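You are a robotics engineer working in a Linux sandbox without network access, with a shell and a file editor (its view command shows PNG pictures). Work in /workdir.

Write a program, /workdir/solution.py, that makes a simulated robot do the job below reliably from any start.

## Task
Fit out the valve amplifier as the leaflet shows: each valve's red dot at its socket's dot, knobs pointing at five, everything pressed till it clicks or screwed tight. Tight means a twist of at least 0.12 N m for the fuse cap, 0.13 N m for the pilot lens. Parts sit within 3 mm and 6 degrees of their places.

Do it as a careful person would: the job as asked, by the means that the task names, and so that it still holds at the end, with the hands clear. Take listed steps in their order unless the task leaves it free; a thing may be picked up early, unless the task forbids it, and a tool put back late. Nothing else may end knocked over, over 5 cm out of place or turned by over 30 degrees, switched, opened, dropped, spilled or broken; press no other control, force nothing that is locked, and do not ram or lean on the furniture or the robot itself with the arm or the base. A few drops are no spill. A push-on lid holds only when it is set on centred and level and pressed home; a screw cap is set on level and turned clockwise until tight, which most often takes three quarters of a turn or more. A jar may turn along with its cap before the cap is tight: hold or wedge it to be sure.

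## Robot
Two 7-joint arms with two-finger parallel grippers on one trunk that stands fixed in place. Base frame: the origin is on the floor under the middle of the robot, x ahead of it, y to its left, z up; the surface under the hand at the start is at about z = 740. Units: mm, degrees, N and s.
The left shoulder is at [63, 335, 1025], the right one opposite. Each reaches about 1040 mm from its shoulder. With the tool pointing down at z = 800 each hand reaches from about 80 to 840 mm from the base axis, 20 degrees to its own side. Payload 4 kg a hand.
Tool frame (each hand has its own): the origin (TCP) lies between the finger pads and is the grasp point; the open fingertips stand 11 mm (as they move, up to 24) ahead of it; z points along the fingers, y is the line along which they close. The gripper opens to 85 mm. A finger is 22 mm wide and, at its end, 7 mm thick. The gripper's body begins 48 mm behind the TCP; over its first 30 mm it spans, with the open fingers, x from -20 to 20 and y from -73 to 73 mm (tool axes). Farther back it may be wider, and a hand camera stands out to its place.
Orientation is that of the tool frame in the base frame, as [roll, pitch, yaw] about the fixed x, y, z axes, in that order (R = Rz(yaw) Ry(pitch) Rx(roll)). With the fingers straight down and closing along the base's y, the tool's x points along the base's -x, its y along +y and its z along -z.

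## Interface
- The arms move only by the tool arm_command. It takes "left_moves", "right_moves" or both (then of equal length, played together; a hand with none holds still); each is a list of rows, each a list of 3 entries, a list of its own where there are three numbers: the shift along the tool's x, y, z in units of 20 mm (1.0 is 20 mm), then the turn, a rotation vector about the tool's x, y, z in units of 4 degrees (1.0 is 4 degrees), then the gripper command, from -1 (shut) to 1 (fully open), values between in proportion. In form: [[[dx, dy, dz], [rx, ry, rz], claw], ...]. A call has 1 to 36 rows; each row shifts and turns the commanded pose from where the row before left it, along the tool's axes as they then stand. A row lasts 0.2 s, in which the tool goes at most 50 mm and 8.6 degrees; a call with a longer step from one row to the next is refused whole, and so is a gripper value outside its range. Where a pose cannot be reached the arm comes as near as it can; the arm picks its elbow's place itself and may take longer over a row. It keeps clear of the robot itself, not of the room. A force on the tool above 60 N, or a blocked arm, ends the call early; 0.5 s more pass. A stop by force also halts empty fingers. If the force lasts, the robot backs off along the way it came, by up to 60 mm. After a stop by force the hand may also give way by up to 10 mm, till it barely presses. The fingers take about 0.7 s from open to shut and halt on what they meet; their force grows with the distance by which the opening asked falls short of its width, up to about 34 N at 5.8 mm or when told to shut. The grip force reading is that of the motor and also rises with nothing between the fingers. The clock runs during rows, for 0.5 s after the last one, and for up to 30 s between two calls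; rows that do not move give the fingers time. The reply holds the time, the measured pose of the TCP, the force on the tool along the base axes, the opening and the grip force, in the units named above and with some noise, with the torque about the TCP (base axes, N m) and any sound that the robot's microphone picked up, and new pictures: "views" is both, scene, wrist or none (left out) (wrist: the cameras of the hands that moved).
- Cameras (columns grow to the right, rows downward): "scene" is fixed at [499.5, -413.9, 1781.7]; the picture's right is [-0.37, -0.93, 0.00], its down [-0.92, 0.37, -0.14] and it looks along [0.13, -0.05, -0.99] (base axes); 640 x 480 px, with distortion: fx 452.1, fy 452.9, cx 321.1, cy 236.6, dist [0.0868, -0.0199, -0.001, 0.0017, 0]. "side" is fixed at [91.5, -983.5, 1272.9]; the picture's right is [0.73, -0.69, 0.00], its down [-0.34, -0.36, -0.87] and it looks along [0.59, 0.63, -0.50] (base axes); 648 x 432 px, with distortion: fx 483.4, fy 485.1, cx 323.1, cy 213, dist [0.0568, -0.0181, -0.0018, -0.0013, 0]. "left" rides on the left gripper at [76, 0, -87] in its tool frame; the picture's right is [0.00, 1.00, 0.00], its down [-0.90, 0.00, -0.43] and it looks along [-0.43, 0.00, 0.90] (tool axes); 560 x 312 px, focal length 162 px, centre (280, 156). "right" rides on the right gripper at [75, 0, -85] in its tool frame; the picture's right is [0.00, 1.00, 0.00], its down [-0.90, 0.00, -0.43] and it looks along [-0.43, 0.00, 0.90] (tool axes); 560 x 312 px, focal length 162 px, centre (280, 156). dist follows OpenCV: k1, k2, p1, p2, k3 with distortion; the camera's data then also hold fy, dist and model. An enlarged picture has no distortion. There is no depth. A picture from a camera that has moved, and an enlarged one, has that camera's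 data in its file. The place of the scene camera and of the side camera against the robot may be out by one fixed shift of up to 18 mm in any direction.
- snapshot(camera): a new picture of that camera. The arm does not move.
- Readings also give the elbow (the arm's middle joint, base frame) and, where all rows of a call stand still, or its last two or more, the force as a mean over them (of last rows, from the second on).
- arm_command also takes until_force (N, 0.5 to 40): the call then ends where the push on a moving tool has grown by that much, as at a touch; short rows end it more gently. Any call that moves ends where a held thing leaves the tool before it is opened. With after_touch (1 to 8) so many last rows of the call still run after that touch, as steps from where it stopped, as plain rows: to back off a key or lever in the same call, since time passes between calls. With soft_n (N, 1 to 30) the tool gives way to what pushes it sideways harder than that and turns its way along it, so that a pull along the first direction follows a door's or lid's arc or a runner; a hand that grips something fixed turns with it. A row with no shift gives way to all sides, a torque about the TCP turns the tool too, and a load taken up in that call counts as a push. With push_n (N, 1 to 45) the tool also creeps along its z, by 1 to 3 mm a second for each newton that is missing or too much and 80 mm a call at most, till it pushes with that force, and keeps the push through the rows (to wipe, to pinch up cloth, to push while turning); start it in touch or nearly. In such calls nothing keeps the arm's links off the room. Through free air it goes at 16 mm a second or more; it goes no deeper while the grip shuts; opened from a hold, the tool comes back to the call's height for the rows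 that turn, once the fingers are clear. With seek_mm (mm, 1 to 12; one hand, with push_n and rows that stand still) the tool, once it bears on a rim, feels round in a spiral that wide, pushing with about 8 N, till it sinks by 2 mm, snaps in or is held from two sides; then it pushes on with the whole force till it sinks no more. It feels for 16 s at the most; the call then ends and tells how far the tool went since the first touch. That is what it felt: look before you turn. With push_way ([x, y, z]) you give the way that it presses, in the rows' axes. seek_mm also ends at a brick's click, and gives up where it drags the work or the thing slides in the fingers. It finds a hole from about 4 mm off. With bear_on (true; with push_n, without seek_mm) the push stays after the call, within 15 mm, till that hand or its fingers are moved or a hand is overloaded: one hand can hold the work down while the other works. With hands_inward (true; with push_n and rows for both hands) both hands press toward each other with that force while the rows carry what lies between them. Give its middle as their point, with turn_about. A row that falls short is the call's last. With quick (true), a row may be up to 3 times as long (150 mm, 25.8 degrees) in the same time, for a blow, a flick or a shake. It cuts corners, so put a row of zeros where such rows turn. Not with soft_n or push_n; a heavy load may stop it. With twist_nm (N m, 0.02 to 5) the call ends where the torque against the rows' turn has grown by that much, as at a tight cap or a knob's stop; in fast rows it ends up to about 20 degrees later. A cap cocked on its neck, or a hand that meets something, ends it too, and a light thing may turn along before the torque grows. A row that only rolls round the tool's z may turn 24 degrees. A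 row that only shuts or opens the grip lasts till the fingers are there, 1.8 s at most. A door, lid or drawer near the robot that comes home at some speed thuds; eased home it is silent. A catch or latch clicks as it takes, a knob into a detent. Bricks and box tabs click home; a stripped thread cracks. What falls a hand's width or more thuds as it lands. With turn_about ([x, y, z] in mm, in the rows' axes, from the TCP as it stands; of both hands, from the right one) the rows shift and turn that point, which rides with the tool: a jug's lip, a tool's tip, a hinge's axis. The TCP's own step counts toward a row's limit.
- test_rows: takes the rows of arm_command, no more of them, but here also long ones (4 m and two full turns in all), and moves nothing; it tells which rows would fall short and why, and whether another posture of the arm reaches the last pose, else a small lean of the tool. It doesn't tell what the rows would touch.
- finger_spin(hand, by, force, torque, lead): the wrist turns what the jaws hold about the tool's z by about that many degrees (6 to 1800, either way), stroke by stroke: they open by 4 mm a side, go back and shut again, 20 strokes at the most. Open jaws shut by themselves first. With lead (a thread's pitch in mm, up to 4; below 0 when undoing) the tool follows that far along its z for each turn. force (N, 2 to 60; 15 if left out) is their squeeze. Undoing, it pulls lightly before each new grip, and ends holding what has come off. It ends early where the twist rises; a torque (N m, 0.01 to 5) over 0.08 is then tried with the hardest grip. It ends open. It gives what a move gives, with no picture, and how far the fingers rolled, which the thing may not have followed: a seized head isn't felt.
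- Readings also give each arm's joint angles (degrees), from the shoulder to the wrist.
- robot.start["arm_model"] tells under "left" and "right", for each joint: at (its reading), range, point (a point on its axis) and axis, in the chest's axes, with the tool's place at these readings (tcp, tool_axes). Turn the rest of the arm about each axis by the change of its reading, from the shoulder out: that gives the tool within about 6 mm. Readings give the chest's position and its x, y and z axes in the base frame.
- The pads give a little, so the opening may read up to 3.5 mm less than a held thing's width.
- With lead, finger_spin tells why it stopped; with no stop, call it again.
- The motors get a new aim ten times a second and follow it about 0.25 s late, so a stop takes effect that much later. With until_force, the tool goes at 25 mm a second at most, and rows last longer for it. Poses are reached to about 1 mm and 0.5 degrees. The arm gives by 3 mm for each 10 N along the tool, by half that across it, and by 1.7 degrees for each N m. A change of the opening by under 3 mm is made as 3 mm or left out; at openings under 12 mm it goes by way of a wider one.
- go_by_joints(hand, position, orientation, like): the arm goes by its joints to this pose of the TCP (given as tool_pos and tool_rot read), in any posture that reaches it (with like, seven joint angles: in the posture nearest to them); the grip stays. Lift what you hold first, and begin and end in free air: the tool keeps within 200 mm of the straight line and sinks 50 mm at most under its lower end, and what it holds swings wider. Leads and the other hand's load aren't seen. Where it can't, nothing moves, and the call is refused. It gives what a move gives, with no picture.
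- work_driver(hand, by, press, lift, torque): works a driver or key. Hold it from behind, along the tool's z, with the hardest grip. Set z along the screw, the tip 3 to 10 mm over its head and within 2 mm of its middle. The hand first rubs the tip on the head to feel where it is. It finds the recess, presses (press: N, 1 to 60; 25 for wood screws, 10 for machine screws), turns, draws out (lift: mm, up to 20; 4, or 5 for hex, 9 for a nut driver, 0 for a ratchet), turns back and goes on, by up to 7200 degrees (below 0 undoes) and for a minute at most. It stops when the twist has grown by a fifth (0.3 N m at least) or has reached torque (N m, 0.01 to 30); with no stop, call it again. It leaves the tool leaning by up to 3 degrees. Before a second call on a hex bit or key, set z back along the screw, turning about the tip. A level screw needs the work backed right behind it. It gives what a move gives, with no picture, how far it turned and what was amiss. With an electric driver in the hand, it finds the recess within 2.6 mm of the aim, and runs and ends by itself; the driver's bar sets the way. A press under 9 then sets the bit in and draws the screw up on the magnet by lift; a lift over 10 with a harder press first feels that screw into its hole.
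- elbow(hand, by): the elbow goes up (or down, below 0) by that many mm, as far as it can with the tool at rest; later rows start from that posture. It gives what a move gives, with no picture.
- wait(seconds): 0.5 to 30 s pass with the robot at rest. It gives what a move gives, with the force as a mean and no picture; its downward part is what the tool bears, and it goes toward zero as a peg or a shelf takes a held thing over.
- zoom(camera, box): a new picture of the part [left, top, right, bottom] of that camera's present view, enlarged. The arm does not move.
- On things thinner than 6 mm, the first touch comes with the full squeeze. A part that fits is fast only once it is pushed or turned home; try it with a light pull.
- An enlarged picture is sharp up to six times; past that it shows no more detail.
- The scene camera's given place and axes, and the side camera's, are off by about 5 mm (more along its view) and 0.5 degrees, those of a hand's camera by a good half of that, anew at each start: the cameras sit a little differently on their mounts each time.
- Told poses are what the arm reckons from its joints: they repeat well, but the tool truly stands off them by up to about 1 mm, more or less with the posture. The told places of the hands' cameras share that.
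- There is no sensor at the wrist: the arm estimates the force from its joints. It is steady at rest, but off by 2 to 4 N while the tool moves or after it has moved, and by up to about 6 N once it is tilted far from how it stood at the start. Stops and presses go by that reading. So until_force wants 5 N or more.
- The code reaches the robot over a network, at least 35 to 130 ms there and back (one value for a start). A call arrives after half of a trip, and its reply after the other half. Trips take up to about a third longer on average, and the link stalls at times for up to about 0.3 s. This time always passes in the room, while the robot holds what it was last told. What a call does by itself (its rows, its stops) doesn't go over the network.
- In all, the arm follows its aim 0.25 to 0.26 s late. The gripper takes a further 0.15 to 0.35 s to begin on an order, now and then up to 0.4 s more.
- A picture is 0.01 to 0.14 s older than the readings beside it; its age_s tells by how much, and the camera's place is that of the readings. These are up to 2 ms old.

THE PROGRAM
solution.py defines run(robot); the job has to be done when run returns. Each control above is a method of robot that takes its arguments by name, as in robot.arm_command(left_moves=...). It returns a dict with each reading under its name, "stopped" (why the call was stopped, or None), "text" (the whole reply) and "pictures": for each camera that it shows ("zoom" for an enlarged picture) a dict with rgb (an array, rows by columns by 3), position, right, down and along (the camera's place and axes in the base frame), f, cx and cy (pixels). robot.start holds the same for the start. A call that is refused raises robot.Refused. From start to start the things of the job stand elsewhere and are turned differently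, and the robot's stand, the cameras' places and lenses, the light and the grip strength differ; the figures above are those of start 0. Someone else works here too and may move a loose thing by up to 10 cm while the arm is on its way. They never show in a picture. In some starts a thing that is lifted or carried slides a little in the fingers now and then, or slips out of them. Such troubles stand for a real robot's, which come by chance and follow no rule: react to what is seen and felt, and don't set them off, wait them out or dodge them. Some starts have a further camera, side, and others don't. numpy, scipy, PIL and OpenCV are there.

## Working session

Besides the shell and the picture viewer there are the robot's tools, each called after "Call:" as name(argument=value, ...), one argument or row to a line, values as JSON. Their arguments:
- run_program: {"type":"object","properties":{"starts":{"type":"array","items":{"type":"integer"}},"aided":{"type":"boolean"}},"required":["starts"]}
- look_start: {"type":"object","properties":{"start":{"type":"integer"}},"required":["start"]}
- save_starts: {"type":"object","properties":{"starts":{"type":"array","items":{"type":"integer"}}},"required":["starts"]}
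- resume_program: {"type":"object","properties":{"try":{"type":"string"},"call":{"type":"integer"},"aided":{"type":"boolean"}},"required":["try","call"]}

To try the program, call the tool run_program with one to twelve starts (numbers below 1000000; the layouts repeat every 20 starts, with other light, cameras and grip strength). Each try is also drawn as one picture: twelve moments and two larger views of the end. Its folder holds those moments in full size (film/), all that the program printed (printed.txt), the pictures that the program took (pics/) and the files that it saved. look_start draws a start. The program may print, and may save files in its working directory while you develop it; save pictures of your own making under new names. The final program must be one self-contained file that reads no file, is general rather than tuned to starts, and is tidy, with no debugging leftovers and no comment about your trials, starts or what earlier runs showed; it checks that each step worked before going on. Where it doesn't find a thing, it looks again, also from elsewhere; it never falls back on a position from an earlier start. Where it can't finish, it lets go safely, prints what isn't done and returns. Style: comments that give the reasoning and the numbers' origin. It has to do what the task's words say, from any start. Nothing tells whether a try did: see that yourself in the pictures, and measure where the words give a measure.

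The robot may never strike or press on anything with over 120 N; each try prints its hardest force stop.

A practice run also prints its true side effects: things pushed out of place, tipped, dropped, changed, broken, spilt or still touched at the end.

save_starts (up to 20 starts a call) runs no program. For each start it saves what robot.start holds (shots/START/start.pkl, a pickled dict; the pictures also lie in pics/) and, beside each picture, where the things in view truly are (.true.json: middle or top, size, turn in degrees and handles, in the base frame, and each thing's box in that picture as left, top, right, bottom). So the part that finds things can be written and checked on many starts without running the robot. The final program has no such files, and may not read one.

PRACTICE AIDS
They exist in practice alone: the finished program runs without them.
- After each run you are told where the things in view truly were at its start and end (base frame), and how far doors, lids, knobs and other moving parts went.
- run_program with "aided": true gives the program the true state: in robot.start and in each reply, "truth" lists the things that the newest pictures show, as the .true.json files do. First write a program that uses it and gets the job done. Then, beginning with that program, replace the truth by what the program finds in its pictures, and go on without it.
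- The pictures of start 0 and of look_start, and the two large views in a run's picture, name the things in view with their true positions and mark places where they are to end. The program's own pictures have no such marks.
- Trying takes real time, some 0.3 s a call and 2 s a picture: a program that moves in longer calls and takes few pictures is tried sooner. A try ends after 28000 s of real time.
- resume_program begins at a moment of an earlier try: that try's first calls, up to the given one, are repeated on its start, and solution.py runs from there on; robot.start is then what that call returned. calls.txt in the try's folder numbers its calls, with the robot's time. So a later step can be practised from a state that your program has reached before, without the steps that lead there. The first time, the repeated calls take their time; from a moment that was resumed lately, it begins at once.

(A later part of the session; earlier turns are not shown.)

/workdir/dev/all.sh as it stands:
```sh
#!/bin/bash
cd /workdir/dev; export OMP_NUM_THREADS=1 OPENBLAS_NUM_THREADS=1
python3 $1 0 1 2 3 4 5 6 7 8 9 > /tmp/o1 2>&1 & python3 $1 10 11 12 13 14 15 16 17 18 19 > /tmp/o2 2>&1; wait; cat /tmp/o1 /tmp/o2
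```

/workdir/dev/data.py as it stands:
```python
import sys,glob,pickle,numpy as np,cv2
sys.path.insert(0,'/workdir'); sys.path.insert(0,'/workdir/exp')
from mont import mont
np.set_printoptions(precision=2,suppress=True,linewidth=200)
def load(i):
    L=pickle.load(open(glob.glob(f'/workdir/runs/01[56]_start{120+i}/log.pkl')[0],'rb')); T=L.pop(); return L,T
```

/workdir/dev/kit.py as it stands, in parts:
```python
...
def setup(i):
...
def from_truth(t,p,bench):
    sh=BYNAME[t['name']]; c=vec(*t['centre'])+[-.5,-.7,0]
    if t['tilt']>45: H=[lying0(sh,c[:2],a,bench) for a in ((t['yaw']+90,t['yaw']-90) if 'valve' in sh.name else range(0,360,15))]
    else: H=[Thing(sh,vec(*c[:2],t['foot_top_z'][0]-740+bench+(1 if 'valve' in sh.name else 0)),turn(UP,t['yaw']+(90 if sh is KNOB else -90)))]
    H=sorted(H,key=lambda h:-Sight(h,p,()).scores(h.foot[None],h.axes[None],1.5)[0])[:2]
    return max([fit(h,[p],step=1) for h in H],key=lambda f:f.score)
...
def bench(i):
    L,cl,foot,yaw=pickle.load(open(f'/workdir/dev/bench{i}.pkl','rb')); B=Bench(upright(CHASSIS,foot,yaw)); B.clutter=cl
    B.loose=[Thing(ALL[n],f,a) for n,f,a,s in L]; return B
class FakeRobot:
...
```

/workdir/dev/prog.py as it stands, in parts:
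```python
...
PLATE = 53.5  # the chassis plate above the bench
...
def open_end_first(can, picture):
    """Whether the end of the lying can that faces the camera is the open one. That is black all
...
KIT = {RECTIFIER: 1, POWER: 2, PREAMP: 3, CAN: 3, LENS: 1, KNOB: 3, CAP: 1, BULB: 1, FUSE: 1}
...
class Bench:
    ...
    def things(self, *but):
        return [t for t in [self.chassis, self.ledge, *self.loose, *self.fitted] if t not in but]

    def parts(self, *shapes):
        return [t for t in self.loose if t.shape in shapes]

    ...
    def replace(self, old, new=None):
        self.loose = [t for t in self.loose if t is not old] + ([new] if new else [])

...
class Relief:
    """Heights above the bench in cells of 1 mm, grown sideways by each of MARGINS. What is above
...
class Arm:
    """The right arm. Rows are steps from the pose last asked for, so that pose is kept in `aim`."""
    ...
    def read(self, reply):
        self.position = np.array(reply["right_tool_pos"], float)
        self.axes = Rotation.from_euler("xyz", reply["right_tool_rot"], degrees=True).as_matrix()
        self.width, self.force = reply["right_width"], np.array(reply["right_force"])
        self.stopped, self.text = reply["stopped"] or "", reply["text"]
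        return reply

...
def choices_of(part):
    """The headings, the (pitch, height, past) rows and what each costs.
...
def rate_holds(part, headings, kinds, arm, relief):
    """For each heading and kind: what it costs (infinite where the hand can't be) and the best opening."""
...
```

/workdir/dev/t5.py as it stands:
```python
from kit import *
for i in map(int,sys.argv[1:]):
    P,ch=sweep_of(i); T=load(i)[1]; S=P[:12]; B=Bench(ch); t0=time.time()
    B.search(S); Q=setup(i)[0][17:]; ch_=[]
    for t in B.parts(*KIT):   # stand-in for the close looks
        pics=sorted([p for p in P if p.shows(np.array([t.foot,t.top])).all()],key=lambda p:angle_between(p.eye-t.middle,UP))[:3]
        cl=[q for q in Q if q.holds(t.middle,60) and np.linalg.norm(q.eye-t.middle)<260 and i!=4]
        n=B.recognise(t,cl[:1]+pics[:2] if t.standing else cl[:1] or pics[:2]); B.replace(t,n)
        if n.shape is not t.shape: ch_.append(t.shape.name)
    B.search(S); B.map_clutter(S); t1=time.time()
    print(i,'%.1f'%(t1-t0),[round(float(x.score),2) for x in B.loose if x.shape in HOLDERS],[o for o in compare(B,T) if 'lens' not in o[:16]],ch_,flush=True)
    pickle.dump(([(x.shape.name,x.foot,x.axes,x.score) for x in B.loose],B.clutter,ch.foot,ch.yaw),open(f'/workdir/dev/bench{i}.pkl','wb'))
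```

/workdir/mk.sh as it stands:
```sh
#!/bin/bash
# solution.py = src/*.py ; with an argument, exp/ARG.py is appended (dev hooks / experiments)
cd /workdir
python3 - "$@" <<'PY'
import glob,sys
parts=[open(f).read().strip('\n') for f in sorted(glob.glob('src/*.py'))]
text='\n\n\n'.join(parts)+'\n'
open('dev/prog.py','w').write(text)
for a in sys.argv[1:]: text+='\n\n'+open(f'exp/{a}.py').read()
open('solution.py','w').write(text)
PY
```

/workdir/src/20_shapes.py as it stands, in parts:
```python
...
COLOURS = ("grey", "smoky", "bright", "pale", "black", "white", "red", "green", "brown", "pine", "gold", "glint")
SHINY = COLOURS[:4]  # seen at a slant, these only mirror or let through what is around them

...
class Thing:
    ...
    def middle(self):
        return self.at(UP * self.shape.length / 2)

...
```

View /workdir/start0/pics/000_scene.png

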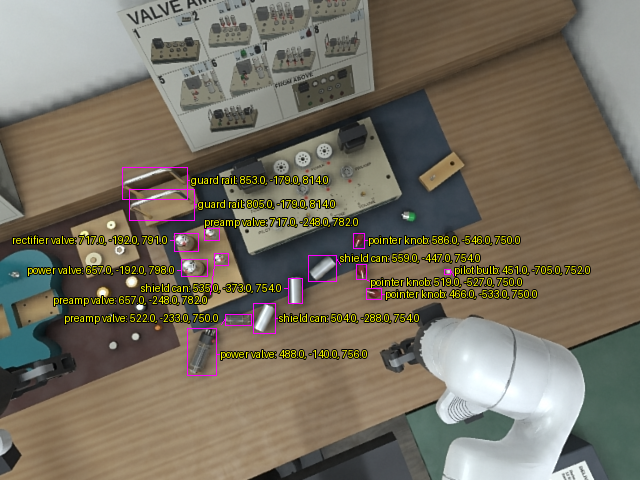

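```bash
cd /workdir && cat exp/e12.py | head -120; cat exp/lib.py | head -120; cat runs/013_start0/printed.txt | cut -c1-260 | head -90
```

```text
def back(p,uv,z):
    uv=np.asarray(uv,float); d=p['along']+((uv[...,:1]-p['cx'])/p['f'])*p['right']+((uv[...,1:2]-p['cy'])/p['f'])*p['down']
    return p['position']+d*((z-p['position'][2])/d[...,2:3])
def HR(h,p=0,r=0): return rv(UP,h)@rv([1,0,0],r)@rv([0,1,0],-p)@np.diag([1.,-1,-1])
TR={}
def shot(a,box,tag):
    r=a.robot.zoom(camera='right',box=[float(b) for b in box]); p=r['pictures']['zoom']
    LOG.append(dict(p,tag=tag,box=box,tp=a.p.copy(),tR=a.R.copy(),w=a.w,truth=r.get('truth')))
    for t in r.get('truth') or []: TR[(t['name'],tuple(np.round(np.array(t['centre'])/8)))]=t
def at(a,P,k,tag):
    u,v=project(a.cam(),P); w,h=280/k,156/k
    u=np.clip(u,w,560-w); v=np.clip(v,h,312-h); shot(a,[u-w,v-h,u+w,v+h],tag)
def cam_to(a,C,R): a.go(A(*C)-R@A(75.7,0,-86),R)
def run(robot):
    l=Arm(robot,'left'); l.cmd([[list(map(float,l.R.T@(A(380,480,1080)-l.p)/16/20)),[0,0,0],1]]*16)
    a=Arm(robot); a.go(A(500,-500,1100),HR(0,10))
    for y in (-750,-470,-190):
        cam_to(a,(600,y,1220),HR(0,16))
        for v in (8,102):
            for u in (110,280): shot(a,[u,v,u+170,v+94.7],'survey%d'%y)
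    G=[]
    for p in LOG:
        f=p['rgb'].astype(int); m=(f[...,1]-np.maximum(f[...,0],f[...,2])>45)
        if m.sum()>60:
            v,u=np.nonzero(m); G.append(back(p,A(u.mean(),v.mean()),752))
    if G: TR['lens']=dict(name='pilot lens',centre=list(np.median(G,0)),foot_top_z=[740,759],yaw=0,tilt=90)
    D=A(742,-500,793.5)
    for i,(h,p,d) in enumerate([(0,25,240),(90,20,240),(-100,20,240),(0,35,150),(20,50,230)]):
        a.look(D,d,HR(h,p)); at(a,D,3 if d>200 else 2.2,'cal%d'%i)
    seen=[]
    for t in sorted(TR.values(),key=lambda t:(t['centre'][1])):
        c=A(*t['centre'])
        if not any(k in t['name'] for k in ('valve','can','pointer','pilot','fuse','rail')) or any(np.linalg.norm(c-s)<9 for s in seen): continue
        if 'rail' in t['name']: c[2]=880
        seen.append(c); azi=az(c-SH); top=max(c[2],t['foot_top_z'][1]-10); c[2]=top
        for j,(h,p) in enumerate([(0,25),(25,45)] if c[0]>680 or c[1]<-780 else [(0,25),(70,5)]):
            a.look(c,210,HR(azi+h,p)); at(a,c,3,'close%d %s'%(j,t['name'])); LOG[-1]['thing']=t
        if 'can' in t['name']:
            p=LOG[-2]; v,u=np.nonzero(p['rgb'].min(2)>165); P=back(p,np.c_[u,v].astype(float),765); P=P[np.linalg.norm(P[:,:2]-c[:2],axis=1)<27]
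            if len(P)>30:
                d=np.linalg.svd(P[:,:2]-P[:,:2].mean(0),full_matrices=False)[2][0]; h=az(d)
                for e in (0,180):
                    E=c+hd(h+e)*28; E[2]=754.5
                    a.look(E,200,HR(h+e,-10)); at(a,E,4,'end'); LOG[-1]['thing']=t
    LOG.append(list(TR.values())); dump()
import numpy as np, cv2, time, os, pickle
from scipy.spatial.transform import Rotation as Rot
np.set_printoptions(precision=2,suppress=True,linewidth=200)
def A(*a): return np.array(a,float)
def unit(v): return v/np.linalg.norm(v)
def rv(axis,deg): return Rot.from_rotvec(unit(np.asarray(axis,float))*np.radians(deg)).as_matrix()
DOWN=np.diag([-1.,1,-1])
def ori(yaw=0,lean=0,side=0):
    # yaw 0: camera on the robot's side; lean>0: fingers point outward along yaw
    return rv([0,0,1],yaw)@rv([0,1,0],-lean)@rv([1,0,0],side)@DOWN
def project(p,P):
    d=np.asarray(P,float)-p['position']; x=d@p['right']; y=d@p['down']; z=d@p['along']
    x=x/z;y=y/z
    if 'dist' in p:
        k1,k2,p1,p2,k3=p['dist']; r2=x*x+y*y; k=1+k1*r2+k2*r2*r2+k3*r2**3
        x,y=x*k+2*p1*x*y+p2*(r2+2*x*x), y*k+p1*(r2+2*y*y)+2*p2*x*y
    return np.stack([p['f']*x+p['cx'],p.get('fy',p['f'])*y+p['cy']],-1)
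SH=A(60,-330,1025)
def st(twist,lean=0,way=0):
    return rv([np.sin(np.radians(way)),-np.cos(np.radians(way)),0],lean)@rv([0,0,1],twist)@DOWN
def split(R):
    z=R[:,2]; ax=np.cross([0,0,-1.],z); n=np.linalg.norm(ax); sw=ax/n*np.arctan2(n,-z[2]) if n>1e-9 else np.zeros(3)
    M=Rot.from_rotvec(-sw).as_matrix()@R@DOWN
    return sw,np.degrees(np.arctan2(M[1,0],M[0,0]))
def azim(p,R):
    w=p-309.5*R[:,2]-SH; return np.degrees(np.arctan2(w[1],w[0]))
def wrap(a,mid=0): return (a-mid+180)%360-180+mid
LOG=[]
class Arm:
    def __init__(s,robot,hand='right'):
        s.robot=robot; s.hand=hand; s.upd(robot.start); s.g=float(np.clip(s.w/42.5-1,-1,1)); s.verbose=True
    def upd(s,r):
        h=s.hand
        s.r=r; s.p=np.array(r[h+'_tool_pos'],float); s.R=Rot.from_euler('xyz',r[h+'_tool_rot'],degrees=True).as_matrix()
        s.F=np.array(r[h+'_force']); s.T=np.array(r[h+'_wrist_torque']); s.w=r[h+'_width']; s.q=np.array(r[h+'_joint angles']); s.ff=r[h+'_finger_force']
    def show(s,tag=''):
        extra=[l for l in s.r['text'].split('\n') if not l.startswith(('left_','right_','clock','chest','right joints allow','left joints allow'))]
        say(tag,'t%.1f'%s.r['clock'],'p',s.p,'z',s.R[:,2],'F',s.F,'T',s.T,'w',s.w,s.ff,(s.r['stopped'] or '')[:70],[e[:200] for e in extra if e!=s.r['stopped']])
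    def cmd(s,rows,**kw):
        kw.setdefault('views','none')
        r=s.robot.arm_command(**{s.hand+'_moves':rows},**kw); s.upd(r); return r
    def rows(s,way,step=40,turn=8):
        p,R=s.p,s.R; rows=[]; t=None
        for P,Q in way:
            P=np.asarray(P,float); s0,t0=split(R); s1,t1=split(Q)
            t0=wrap(t0,azim(p,R)+s.q[6]+160) if t is None else t
            t1=wrap(t1,t0) if abs(wrap(t1-t0))<25 else wrap(t1,azim(P,Q)+160)
            ang=np.hypot(np.degrees(np.linalg.norm(s1-s0)),t1-t0)*1.0
            n=int(max(1,np.ceil(np.linalg.norm(P-p)/step),np.ceil(ang/turn)))
            while True:
                Rs=[Rot.from_rotvec(s0+(s1-s0)*i/n).as_matrix()@rv([0,0,1],t0+(t1-t0)*i/n)@DOWN for i in range(n+1)]
                ws=[np.degrees(Rot.from_matrix(Rs[i].T@Rs[i+1]).as_rotvec()) for i in range(n)]
                if max(np.linalg.norm(w) for w in ws)<=8.4: break
                n+=1
            for i in range(n):
                rows.append([list(map(float,Rs[i].T@(P-p)/n/20)),list(map(float,ws[i]/4)),s.g])
            p,R,t=P,Q,t1
        return rows
    def go(s,P,Q=None,step=40,turn=8,w=None,**kw):
        if Q is None: Q=s.R
        if w is not None: s.g=float(np.clip(w/42.5-1,-1,1))
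        while True:
            rows=s.rows([(P,Q)],step,turn)
            r=s.cmd(rows[:36],**kw)
            if len(rows)<=36 or r['stopped']: return r
    def grip(s,w):
        s.g=float(np.clip(w/42.5-1,-1,1)); return s.cmd([[[0,0,0],[0,0,0],s.g]])
    def still(s,n,**kw): return s.cmd([[[0,0,0],[0,0,0],s.g]]*n,**kw)
    def cam(s):
        c=s.robot.start['pictures'].get(s.hand) if 'pictures' in s.robot.start else None
        return dict(position=s.p+s.R@A(75.7,0,-86),right=s.R@A(0,1,0),down=s.R@A(-.902,0,-.431),along=s.R@A(-.431,0,.902),f=162.,cx=280.,cy=156.)
    def zoom(s,P,k,tag=''):
        u,v=project(s.cam(),P); w,h=280/k,156/k
        u=np.clip(u,w,560-w); v=np.clip(v,h,312-h)
        r=s.robot.zoom(camera=s.hand,box=[float(u-w),float(v-h),float(u+w),float(v+h)])
        p=r['pictures']['zoom']; LOG.append(dict(p,tag=tag,tp=s.p.copy(),tR=s.R.copy(),w=s.w)); return p
    def look(s,P,dist,R,off=0):
        d=R@rv([0,1,0],off)@A(-.431,0,.902)
        return s.go(np.asarray(P,float)-d*dist-R@A(75.7,0,-86),R)
def fixed_zoom(robot,cam,P,k=6,start=None):
    c=(start or robot.start)['pictures'][cam]; H,W=c['rgb'].shape[:2]; u,v=project(c,P); w,h=W/2/k,H/2/k
    u=np.clip(u,w,W-w); v=np.clip(v,h,H-h)
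    return robot.zoom(camera=cam,box=[float(u-w),float(v-h),float(u+w),float(v+h)])['pictures']['zoom']
def say(*a):
    print(*a,file=open('log.txt','a'))
def dump(): pickle.dump(LOG,open('log.pkl','wb'))
UP=A(0,0,1)
def tip(w): return 11+np.sqrt(57.15**2-(w/2-5.5)**2)-43.5
def ch(u,v,h=0): return A(740.4,-490.1,793.5)+rv(UP,-0.13)@A(u,v,h)
def pose(G,R,w,back=10): return np.asarray(G,float)-R[:,2]*(tip(w)-back)
def settle(a,P,R):
    a.go(P,R); a.go(P,R)
def pick(a,G,R,w,back=10,gap=12,lift=60,hi=950):
    P=pose(G,R,w,back)
    a.go(A(a.p[0],a.p[1],max(a.p[2],hi)))
    a.go(A(P[0],P[1],hi),R,w=w+gap); a.go(P+UP*35,R); a.go(P,R,step=15); a.go(P,R); a.show('at')
    a.grip(0); a.show('shut'); a.zoom(G,3,'held')
    a.go(P+UP*lift,R,step=15); a.show('lifted'); a.zoom(G+UP*lift,3,'held')
def carry(a,P,R,hi=980):
    a.go(A(a.p[0],a.p[1],max(a.p[2],hi))); a.go(A(P[0],P[1],max(hi,P[2])),R); a.go(P,R,step=25); a.go(P,R); a.show('above')
def push(a,n,rows=10,**kw):
    a.still(rows,push_n=n,push_way=list(map(float,a.R.T@-UP)),**kw); a.show('push %s %s'%(n,kw))
def leave(a,w):
    a.grip(w); a.show('open'); a.go(a.p+UP*60,step=20)

def truth(a,name,near,cam='side'):
    r=a.robot.snapshot(camera=cam); T=[t for t in r.get('truth',[]) if name in t['name']]
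    if not T: return None
    t=min(T,key=lambda t:np.linalg.norm(A(*t['centre'])-near)); return t['centre'],t['yaw'],t['tilt']
def az(v): return np.degrees(np.arctan2(v[1],v[0]))
def hd(a): return A(np.cos(np.radians(a)),np.sin(np.radians(a)),0)
def upright(a,c,ang,L,w,hG,back,phi,spot,way,z0=740):
    ax=hd(ang); G=A(*c)+ax*(hG-L/2); R0=st(ang+180,phi,ang+180); R1=st(way+180,90-phi,way)
    pick(a,G,R0,w,back=back,gap=14,hi=920); say('q',a.q)
    P=pose(A(*spot,z0+hG),R1,w,back)
    carry(a,P+UP*12,R1,hi=900); say('q',a.q,a.r['right_elbow']); a.zoom(A(*spot,z0+hG/2),3,'above'); a.robot.snapshot(camera='side')
    a.go(a.p-UP*20,R1,step=1.5,until_force=5); a.show('touch'); say(a.p-P)
    fixed_zoom(a.robot,'side',A(*spot,z0+30),4)
    a.grip(w+20); a.go(a.p-a.R[:,2]*25+UP*5); a.go(a.p+UP*110); fixed_zoom(a.robot,'side',A(*spot,z0+30),4)
```

```bash
cd /workdir && python3 - <<'E'
import re
s=open('src/20_shapes.py').read()
s=s.replace('''SHINY = COLOURS[:4]  # seen''','''SHINY = ("grey", "smoky", "bright", "pale", "black", "brown")  # seen''')
open('src/20_shapes.py','w').write(s)
E
./mk.sh && time dev/all.sh t5.py
cat > dev/t15.py <<'E'
from kit import *
for i in map(int,sys.argv[1:]):
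    B=bench(i); arm=Arm(FakeRobot(i)); out=[]; t0=time.time()
    for p in B.parts(*KIT):
        R=Relief(B.level,B.things(p),B.clutter)
        H,hc,K,kc=choices_of(p); c,o=rate_holds(p,H,K,arm,R); c=c+hc[:,None]+kc
        h,k=np.unravel_index(c.argmin(),c.shape)
        if c.min()>(5 if p.standing else 7): out.append('%s%s %s c%.1f n%d h%d %s o%.0f'%(p.shape.name[:6],'S' if p.standing else 'L',p.middle[:2].round(),c.min(),np.isfinite(c).sum(),H[h],K[k].round(),o[h,k]))
    print(i,'%.1f'%(time.time()-t0),*out,sep='\n    ',flush=True)
E
dev/all.sh t15.py
```

```text
0 15.7 [1.41, 1.34, 1.66] ['low shield can 0.42'] []
1 16.1 [1.59, 1.43, 1.73] ['MISS rectifier valve [638.0, -114.0, 756.0] t92', 'MISS power valve [610.0, -180.0, 798.0] t0', 'MISS preamp valve [495.0, -206.0, 750.0] t91', 'EXTRA rectifier valve [ 611. -179.  791.] True 1.21', 'EXTRA preamp valve [ 636. -112.  751.] False 0.95', 'none:power valve'] []
2 18.0 [1.67, 1.68, 1.78] ['low power valve 0.73'] []
3 18.8 [1.54, 1.32, 1.75] [] []
4 21.1 [1.75, 1.51, 1.74] ['MISS power valve [645.0, -189.0, 798.0] t0', 'MISS power valve [697.0, -175.0, 776.0] t92', 'EXTRA rectifier valve [ 646. -190.  791.] True 1.23', 'none:rectifier valve', 'none:power valve'] ['power valve']
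5 14.5 [1.54, 1.4, 1.69] [] []
6 16.6 [1.72, 1.5, 1.79] [] []
7 14.9 [1.59, 1.23, 1.68] ['MISS preamp valve [714.0, -297.0, 750.0] t91', 'EXTRA preamp valve [ 719. -300.  752.] False 0.73'] []
8 16.4 [1.8, 1.39, 1.71] [] []
9 16.1 [1.76, 1.53, 1.69] [] []
10 16.6 [1.53, 1.42, 1.69] [] []
11 14.5 [1.09, 1.13, 1.69] ['MISS power valve [603.0, -158.0, 798.0] t0', 'EXTRA rectifier valve [ 602. -157.  792.] True 1.24', 'none:rectifier valve', 'none:power valve'] ['power valve']
12 16.7 [1.25, 1.44, 1.72] [] []
13 20.0 [1.82, 1.43, 1.63] [] []
14 18.0 [1.55, 1.44, 1.76] [] []
15 15.4 [1.33, 1.36, 1.69] [] []
16 16.3 [1.7, 1.54, 1.77] [] []
17 16.0 [1.6, 1.45, 1.74] [] ['power valve']
18 15.3 [1.73, 1.51, 1.7] [] []
19 14.0 [1.3, 1.52, 1.81] ['low power valve 0.54'] ['rectifier valve']
0
    15.9
1
    9.2
    pilot L [ 796. -781.] cinf n0 h0 [80. 12.  8.] o0
    knobS [ 600. -548.] c6.1 n44 h180 [ 8. 16.  4.] o19
    power L [ 551. -132.] cinf n0 h0 [80. 30.  8.] o0
    preampL [ 709. -248.] cinf n0 h0 [80. 17.  8.] o0
2
    11.1
    pilot L [ 692. -873.] cinf n0 h0 [80. 12.  8.] o0
    rectifL [ 624. -153.] cinf n0 h0 [80. 26.  8.] o0
    preampL [ 593. -294.] cinf n0 h0 [80. 17.  8.] o0
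3
    12.4
    knobS [ 608. -636.] cinf n0 h0 [ 0. 16.  4.] o0
    rectifL [ 659. -128.] cinf n0 h0 [80. 26.  8.] o0
4
    10.5
    preampL [ 626. -296.] c16.9 n2 h15 [80. 17.  2.] o28
    preampL [ 746. -219.] cinf n0 h0 [80. 17.  8.] o0
5
    12.6
    preampL [ 426. -348.] c8.3 n11 h15 [80. 31.  0.] o41
6
    13.4
7
    10.7
    preampL [ 719. -300.] cinf n0 h0 [80. 17.  8.] o0
8
    9.6
    pilot L [ 662. -709.] cinf n0 h0 [80. 12.  8.] o0
    rectifL [671. -73.] c9.4 n5 h0 [80. 58.  5.] o49
    power L [ 667. -129.] c8.6 n10 h0 [80. 55.  8.] o38
    preampL [ 644. -287.] cinf n0 h0 [80. 17.  8.] o0
    preampL [ 538. -209.] cinf n0 h0 [80. 17.  8.] o0
9
    9.8
    rectifL [ 688. -116.] cinf n0 h0 [80. 26.  8.] o0
    preampL [ 718. -291.] cinf n0 h0 [80. 17.  8.] o0
    preampL [ 653. -292.] cinf n0 h0 [80. 17.  8.] o0
10
    13.8
    preampL [ 472. -264.] cinf n0 h0 [80. 17.  8.] o0
11
    9.9
    pilot S [ 646. -870.] c5.8 n8 h300 [16. 18.  7.] o39
    preampL [ 494. -159.] cinf n0 h0 [80. 17.  8.] o0
    preampL [ 709. -231.] cinf n0 h0 [80. 17.  8.] o0
12
    11.0
    pilot S [ 615. -871.] c5.8 n16 h15 [20. 18.  7.] o39
    preampL [ 679. -249.] cinf n0 h0 [80. 17.  8.] o0
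    preampL [ 459. -211.] c12.4 n5 h-15 [80. 45.  0.] o28
13
    12.9
    pilot L [ 531. -500.] c9.0 n2 h-15 [80. 16.  0.] o31
    rectifL [ 687. -109.] cinf n0 h0 [80. 26.  8.] o0
    power L [657. -94.] cinf n0 h0 [80. 30.  8.] o0
    preampL [ 749. -242.] cinf n0 h0 [80. 17.  8.] o0
14
    12.1
    knobS [ 601. -560.] c5.8 n28 h0 [20. 17.  3.] o19
    preampL [ 597. -290.] cinf n0 h0 [80. 17.  8.] o0
15
    11.3
    preampL [ 629. -296.] cinf n0 h0 [80. 17.  8.] o0
    preampL [ 531. -336.] c8.4 n14 h-15 [80. 31.  0.] o41
16
    12.2
    pilot L [ 797. -722.] cinf n0 h0 [80. 12.  8.] o0
    preampL [ 704. -284.] cinf n0 h0 [80. 17.  8.] o0
    preampL [ 541. -225.] cinf n0 h0 [80. 17.  8.] o0
17
    14.6
18
    9.4
    rectifL [ 729. -139.] cinf n0 h0 [80. 26.  8.] o0
    power L [636. -87.] c7.4 n35 h0 [80. 55.  8.] o38
19
    10.5
    shieldL [ 430. -452.] c8.7 n3 h-15 [80. 17.  2.] o49
real	2m53.672s
user	5m28.598s
sys	0m9.158s
```

```bash
cd /workdir && cat dev/t13.py; cat > dev/t16.py <<'E'
from kit import *
ims=[]
for i in map(int,sys.argv[1:]):
    B=bench(i); R=Relief(B.level,B.things(),B.clutter); h=R.grown[1].astype(float)
    im=cv2.applyColorMap(np.uint8(np.clip(np.sqrt(h/110),0,1)*255),cv2.COLORMAP_TURBO); im[h==0]=255
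    x0,x1,y0,y1=420,900,-420,0
    c=im[x0-150:x1-150,y0+1100:y1+1100][::-1,::-1].copy()
    for p in B.parts(*KIT):
        if not p.standing:
            u=lambda q:(int(y1-q[1]),int(x1-q[0]))
            cv2.arrowedLine(c,u(p.foot),u(p.top),(0,0,0),1,cv2.LINE_AA)
    cv2.putText(c,str(i),(4,20),0,.7,(0,0,0),2); ims.append(c)
while len(ims)%4: ims.append(ims[0]*0)
cv2.imwrite('/workdir/v/h.png',np.vstack([np.hstack(ims[k:k+4]) for k in range(0,len(ims),4)]))
E
cd dev && python3 t16.py 1 2 3 4 7 8 9 10 11 12 13 16
```

```text
from kit import *
ALL={s.name:s for s in [*HOLDERS,*KIT,RAIL]}
def bench(i):
    L,cl,foot,yaw=pickle.load(open(f'/workdir/dev/bench{i}.pkl','rb')); B=Bench(upright(CHASSIS,foot,yaw)); B.clutter=cl
    B.loose=[Thing(ALL[n],f,a) for n,f,a,s in L]; return B
if __name__=='__main__':
    ims=[]
    for i in range(20):
        B=bench(i); h=Relief(B.level,B.things()).grown[1]; c=np.kron(B.clutter,np.ones((2,2)))>0
        im=np.dstack([np.clip(h*3.,0,255).astype(np.uint8)]*3); im[c]=(0,0,255); ims.append(cv2.resize(cv2.flip(im[170:760,150:1150],-1),None,fx=.4,fy=.4,interpolation=cv2.INTER_AREA))
    mont('../v/a.png',ims,4)
```

View /workdir/v/h.png

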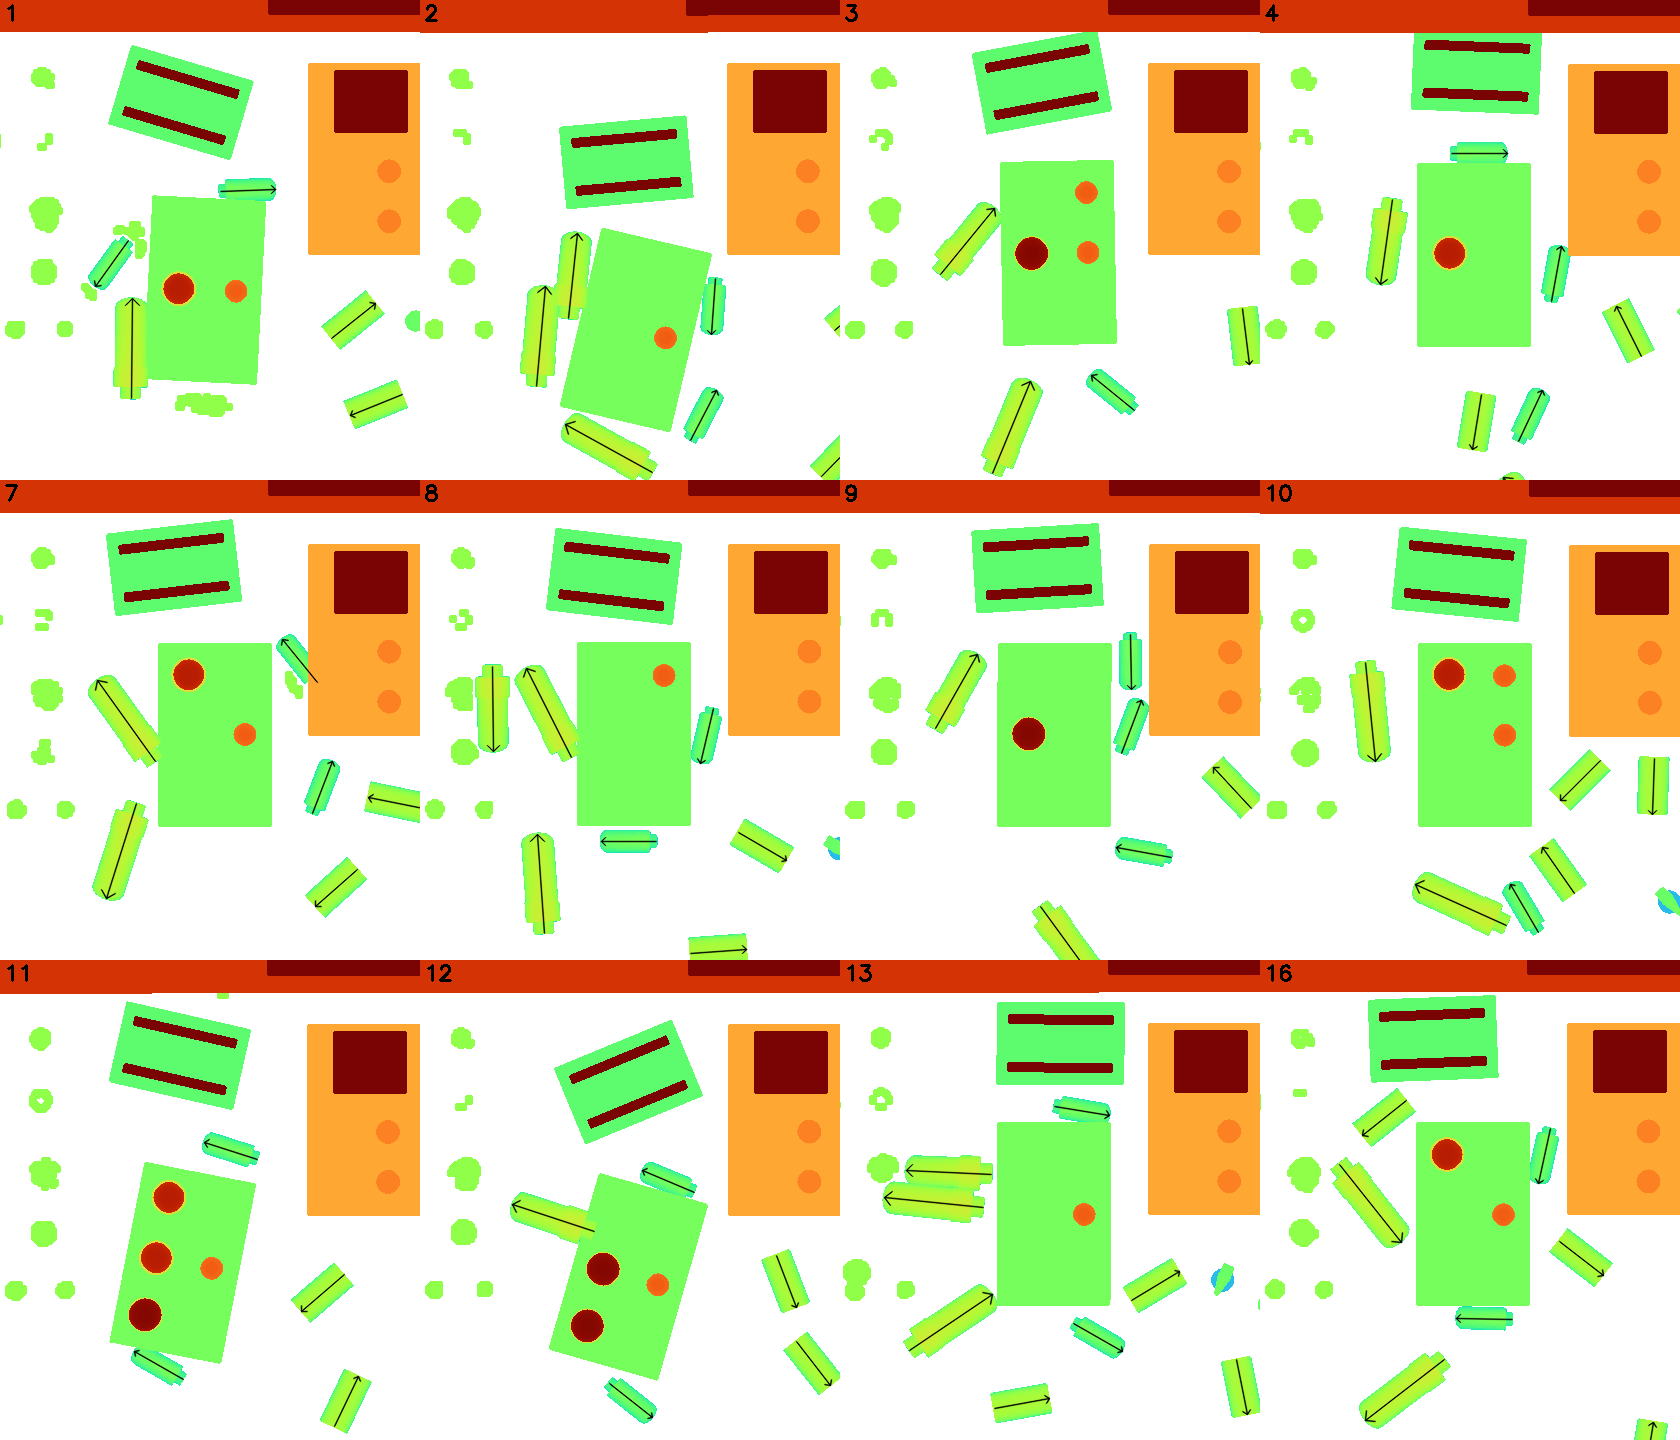

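```bash
cd /workdir/dev && cat > t17.py <<'E'
from kit import *
for i in map(int,sys.argv[1:]):
    P,T,ch=setup(i); E=[k for k,p in enumerate(P) if p.tag=='end']; out=[]
    for k in E[::2]:
        t=P[k].thing
        if t['tilt']<45: continue
        c=from_truth(t,P[k-2],ch.foot[2]-PLATE)
        out.append(np.array([open_end_first(c,P[k]),open_end_first(c,P[k+1])]).ravel())
    print(i,*out)
E
./all.sh t17.py
```

```text
0 [-1.11 -1.59 -2.39 -2.06] [-1.73 -1.41 -1.18 -2.11] [-0.64 -1.6  -2.15 -2.06]
1 [-1.75 -1.43 -0.86 -2.05] [-0.64 -1.54 -2.18 -1.86] [-1.88 -1.52 -1.11 -2.36]
2 [-1.46 -1.34 -1.28 -2.94] [-0.92 -1.4  -2.65 -2.29] [-1.7  -1.35 -0.64 -1.98]
3 [-1.98 -1.55 -1.07 -1.84] [-0.68 -1.42 -2.28 -2.12] [-1.79 -1.58 -1.14 -1.83]
4 [-1.12 -1.79 -1.96 -1.62] [-0.99 -1.71 -2.23 -1.63] [-1.76 -1.56 -0.59 -1.54]
5 [-1.71 -1.55 -0.99 -1.83] [-0.78 -1.6  -1.6  -1.78] [-2.08 -1.75  0.23  0.23]
6 [-1.85 -1.43 -1.1  -2.27] [-0.67 -1.35 -2.22 -2.26] [-0.78 -2.02 -1.64 -1.94]
7 [-2.01 -1.54 -1.22 -2.01] [-2.   -1.66 -0.75 -2.1 ] [-0.59 -1.45 -1.78 -1.54]
8 [-0.93 -1.36 -2.06 -1.87] [-0.68 -1.68 -2.   -1.6 ] [-0.7  -1.83 -1.71 -1.34]
9 [-1.92 -1.61 -1.06 -1.73] [-0.61 -1.38 -1.79 -1.63] [-1.9  -1.69 -1.05 -1.63]
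10 [-1.75 -1.51  0.08  0.1 ] [-1.68 -1.55 -1.14 -2.6 ] [-0.84 -1.73 -2.08 -1.62]
11 [-0.69 -1.46 -1.9  -1.61] [-0.51 -1.19 -2.09 -2.14] [-0.99 -1.55 -2.44 -2.2 ]
12 [-1.58 -1.33 -1.03 -1.76] [-0.72 -1.75 -2.09 -1.5 ] [-1.1  -1.64 -1.96 -1.68]
13 [-0.73 -1.57 -1.99 -1.9 ] [-1.04 -2.08 -1.59 -1.51] [-0.53 -1.69 -1.82 -1.68]
14 [-1.03 -1.56 -1.91 -1.55] [-1.77 -1.59 -0.71 -1.8 ] [-1.91 -1.73 -0.97 -1.96]
15 [-0.72 -1.58 -2.21 -1.93] [-2.02 -1.58 -1.21 -1.97] [-1.78 -1.64 -0.63 -1.76]
16 [-0.76 -1.69 -2.53 -2.64] [-1.83 -1.59 -1.1  -1.7 ] [-0.82 -1.61 -1.24 -1.03]
17 [-1.76 -1.3  -1.08 -2.11] [-1.78 -1.67 -1.07 -1.67] [-1.93 -1.48 -1.14 -1.92]
18 [-1.78 -1.48 -0.81 -1.82] [-1.69 -1.64 -0.68 -1.49] [-1.94 -1.57 -1.06 -1.9 ]
19 [-2.1  -1.85 -0.75 -1.83] [-0.74 -1.57 -2.32 -2.  ] [-1.82 -1.62 -0.73 -1.77]
```

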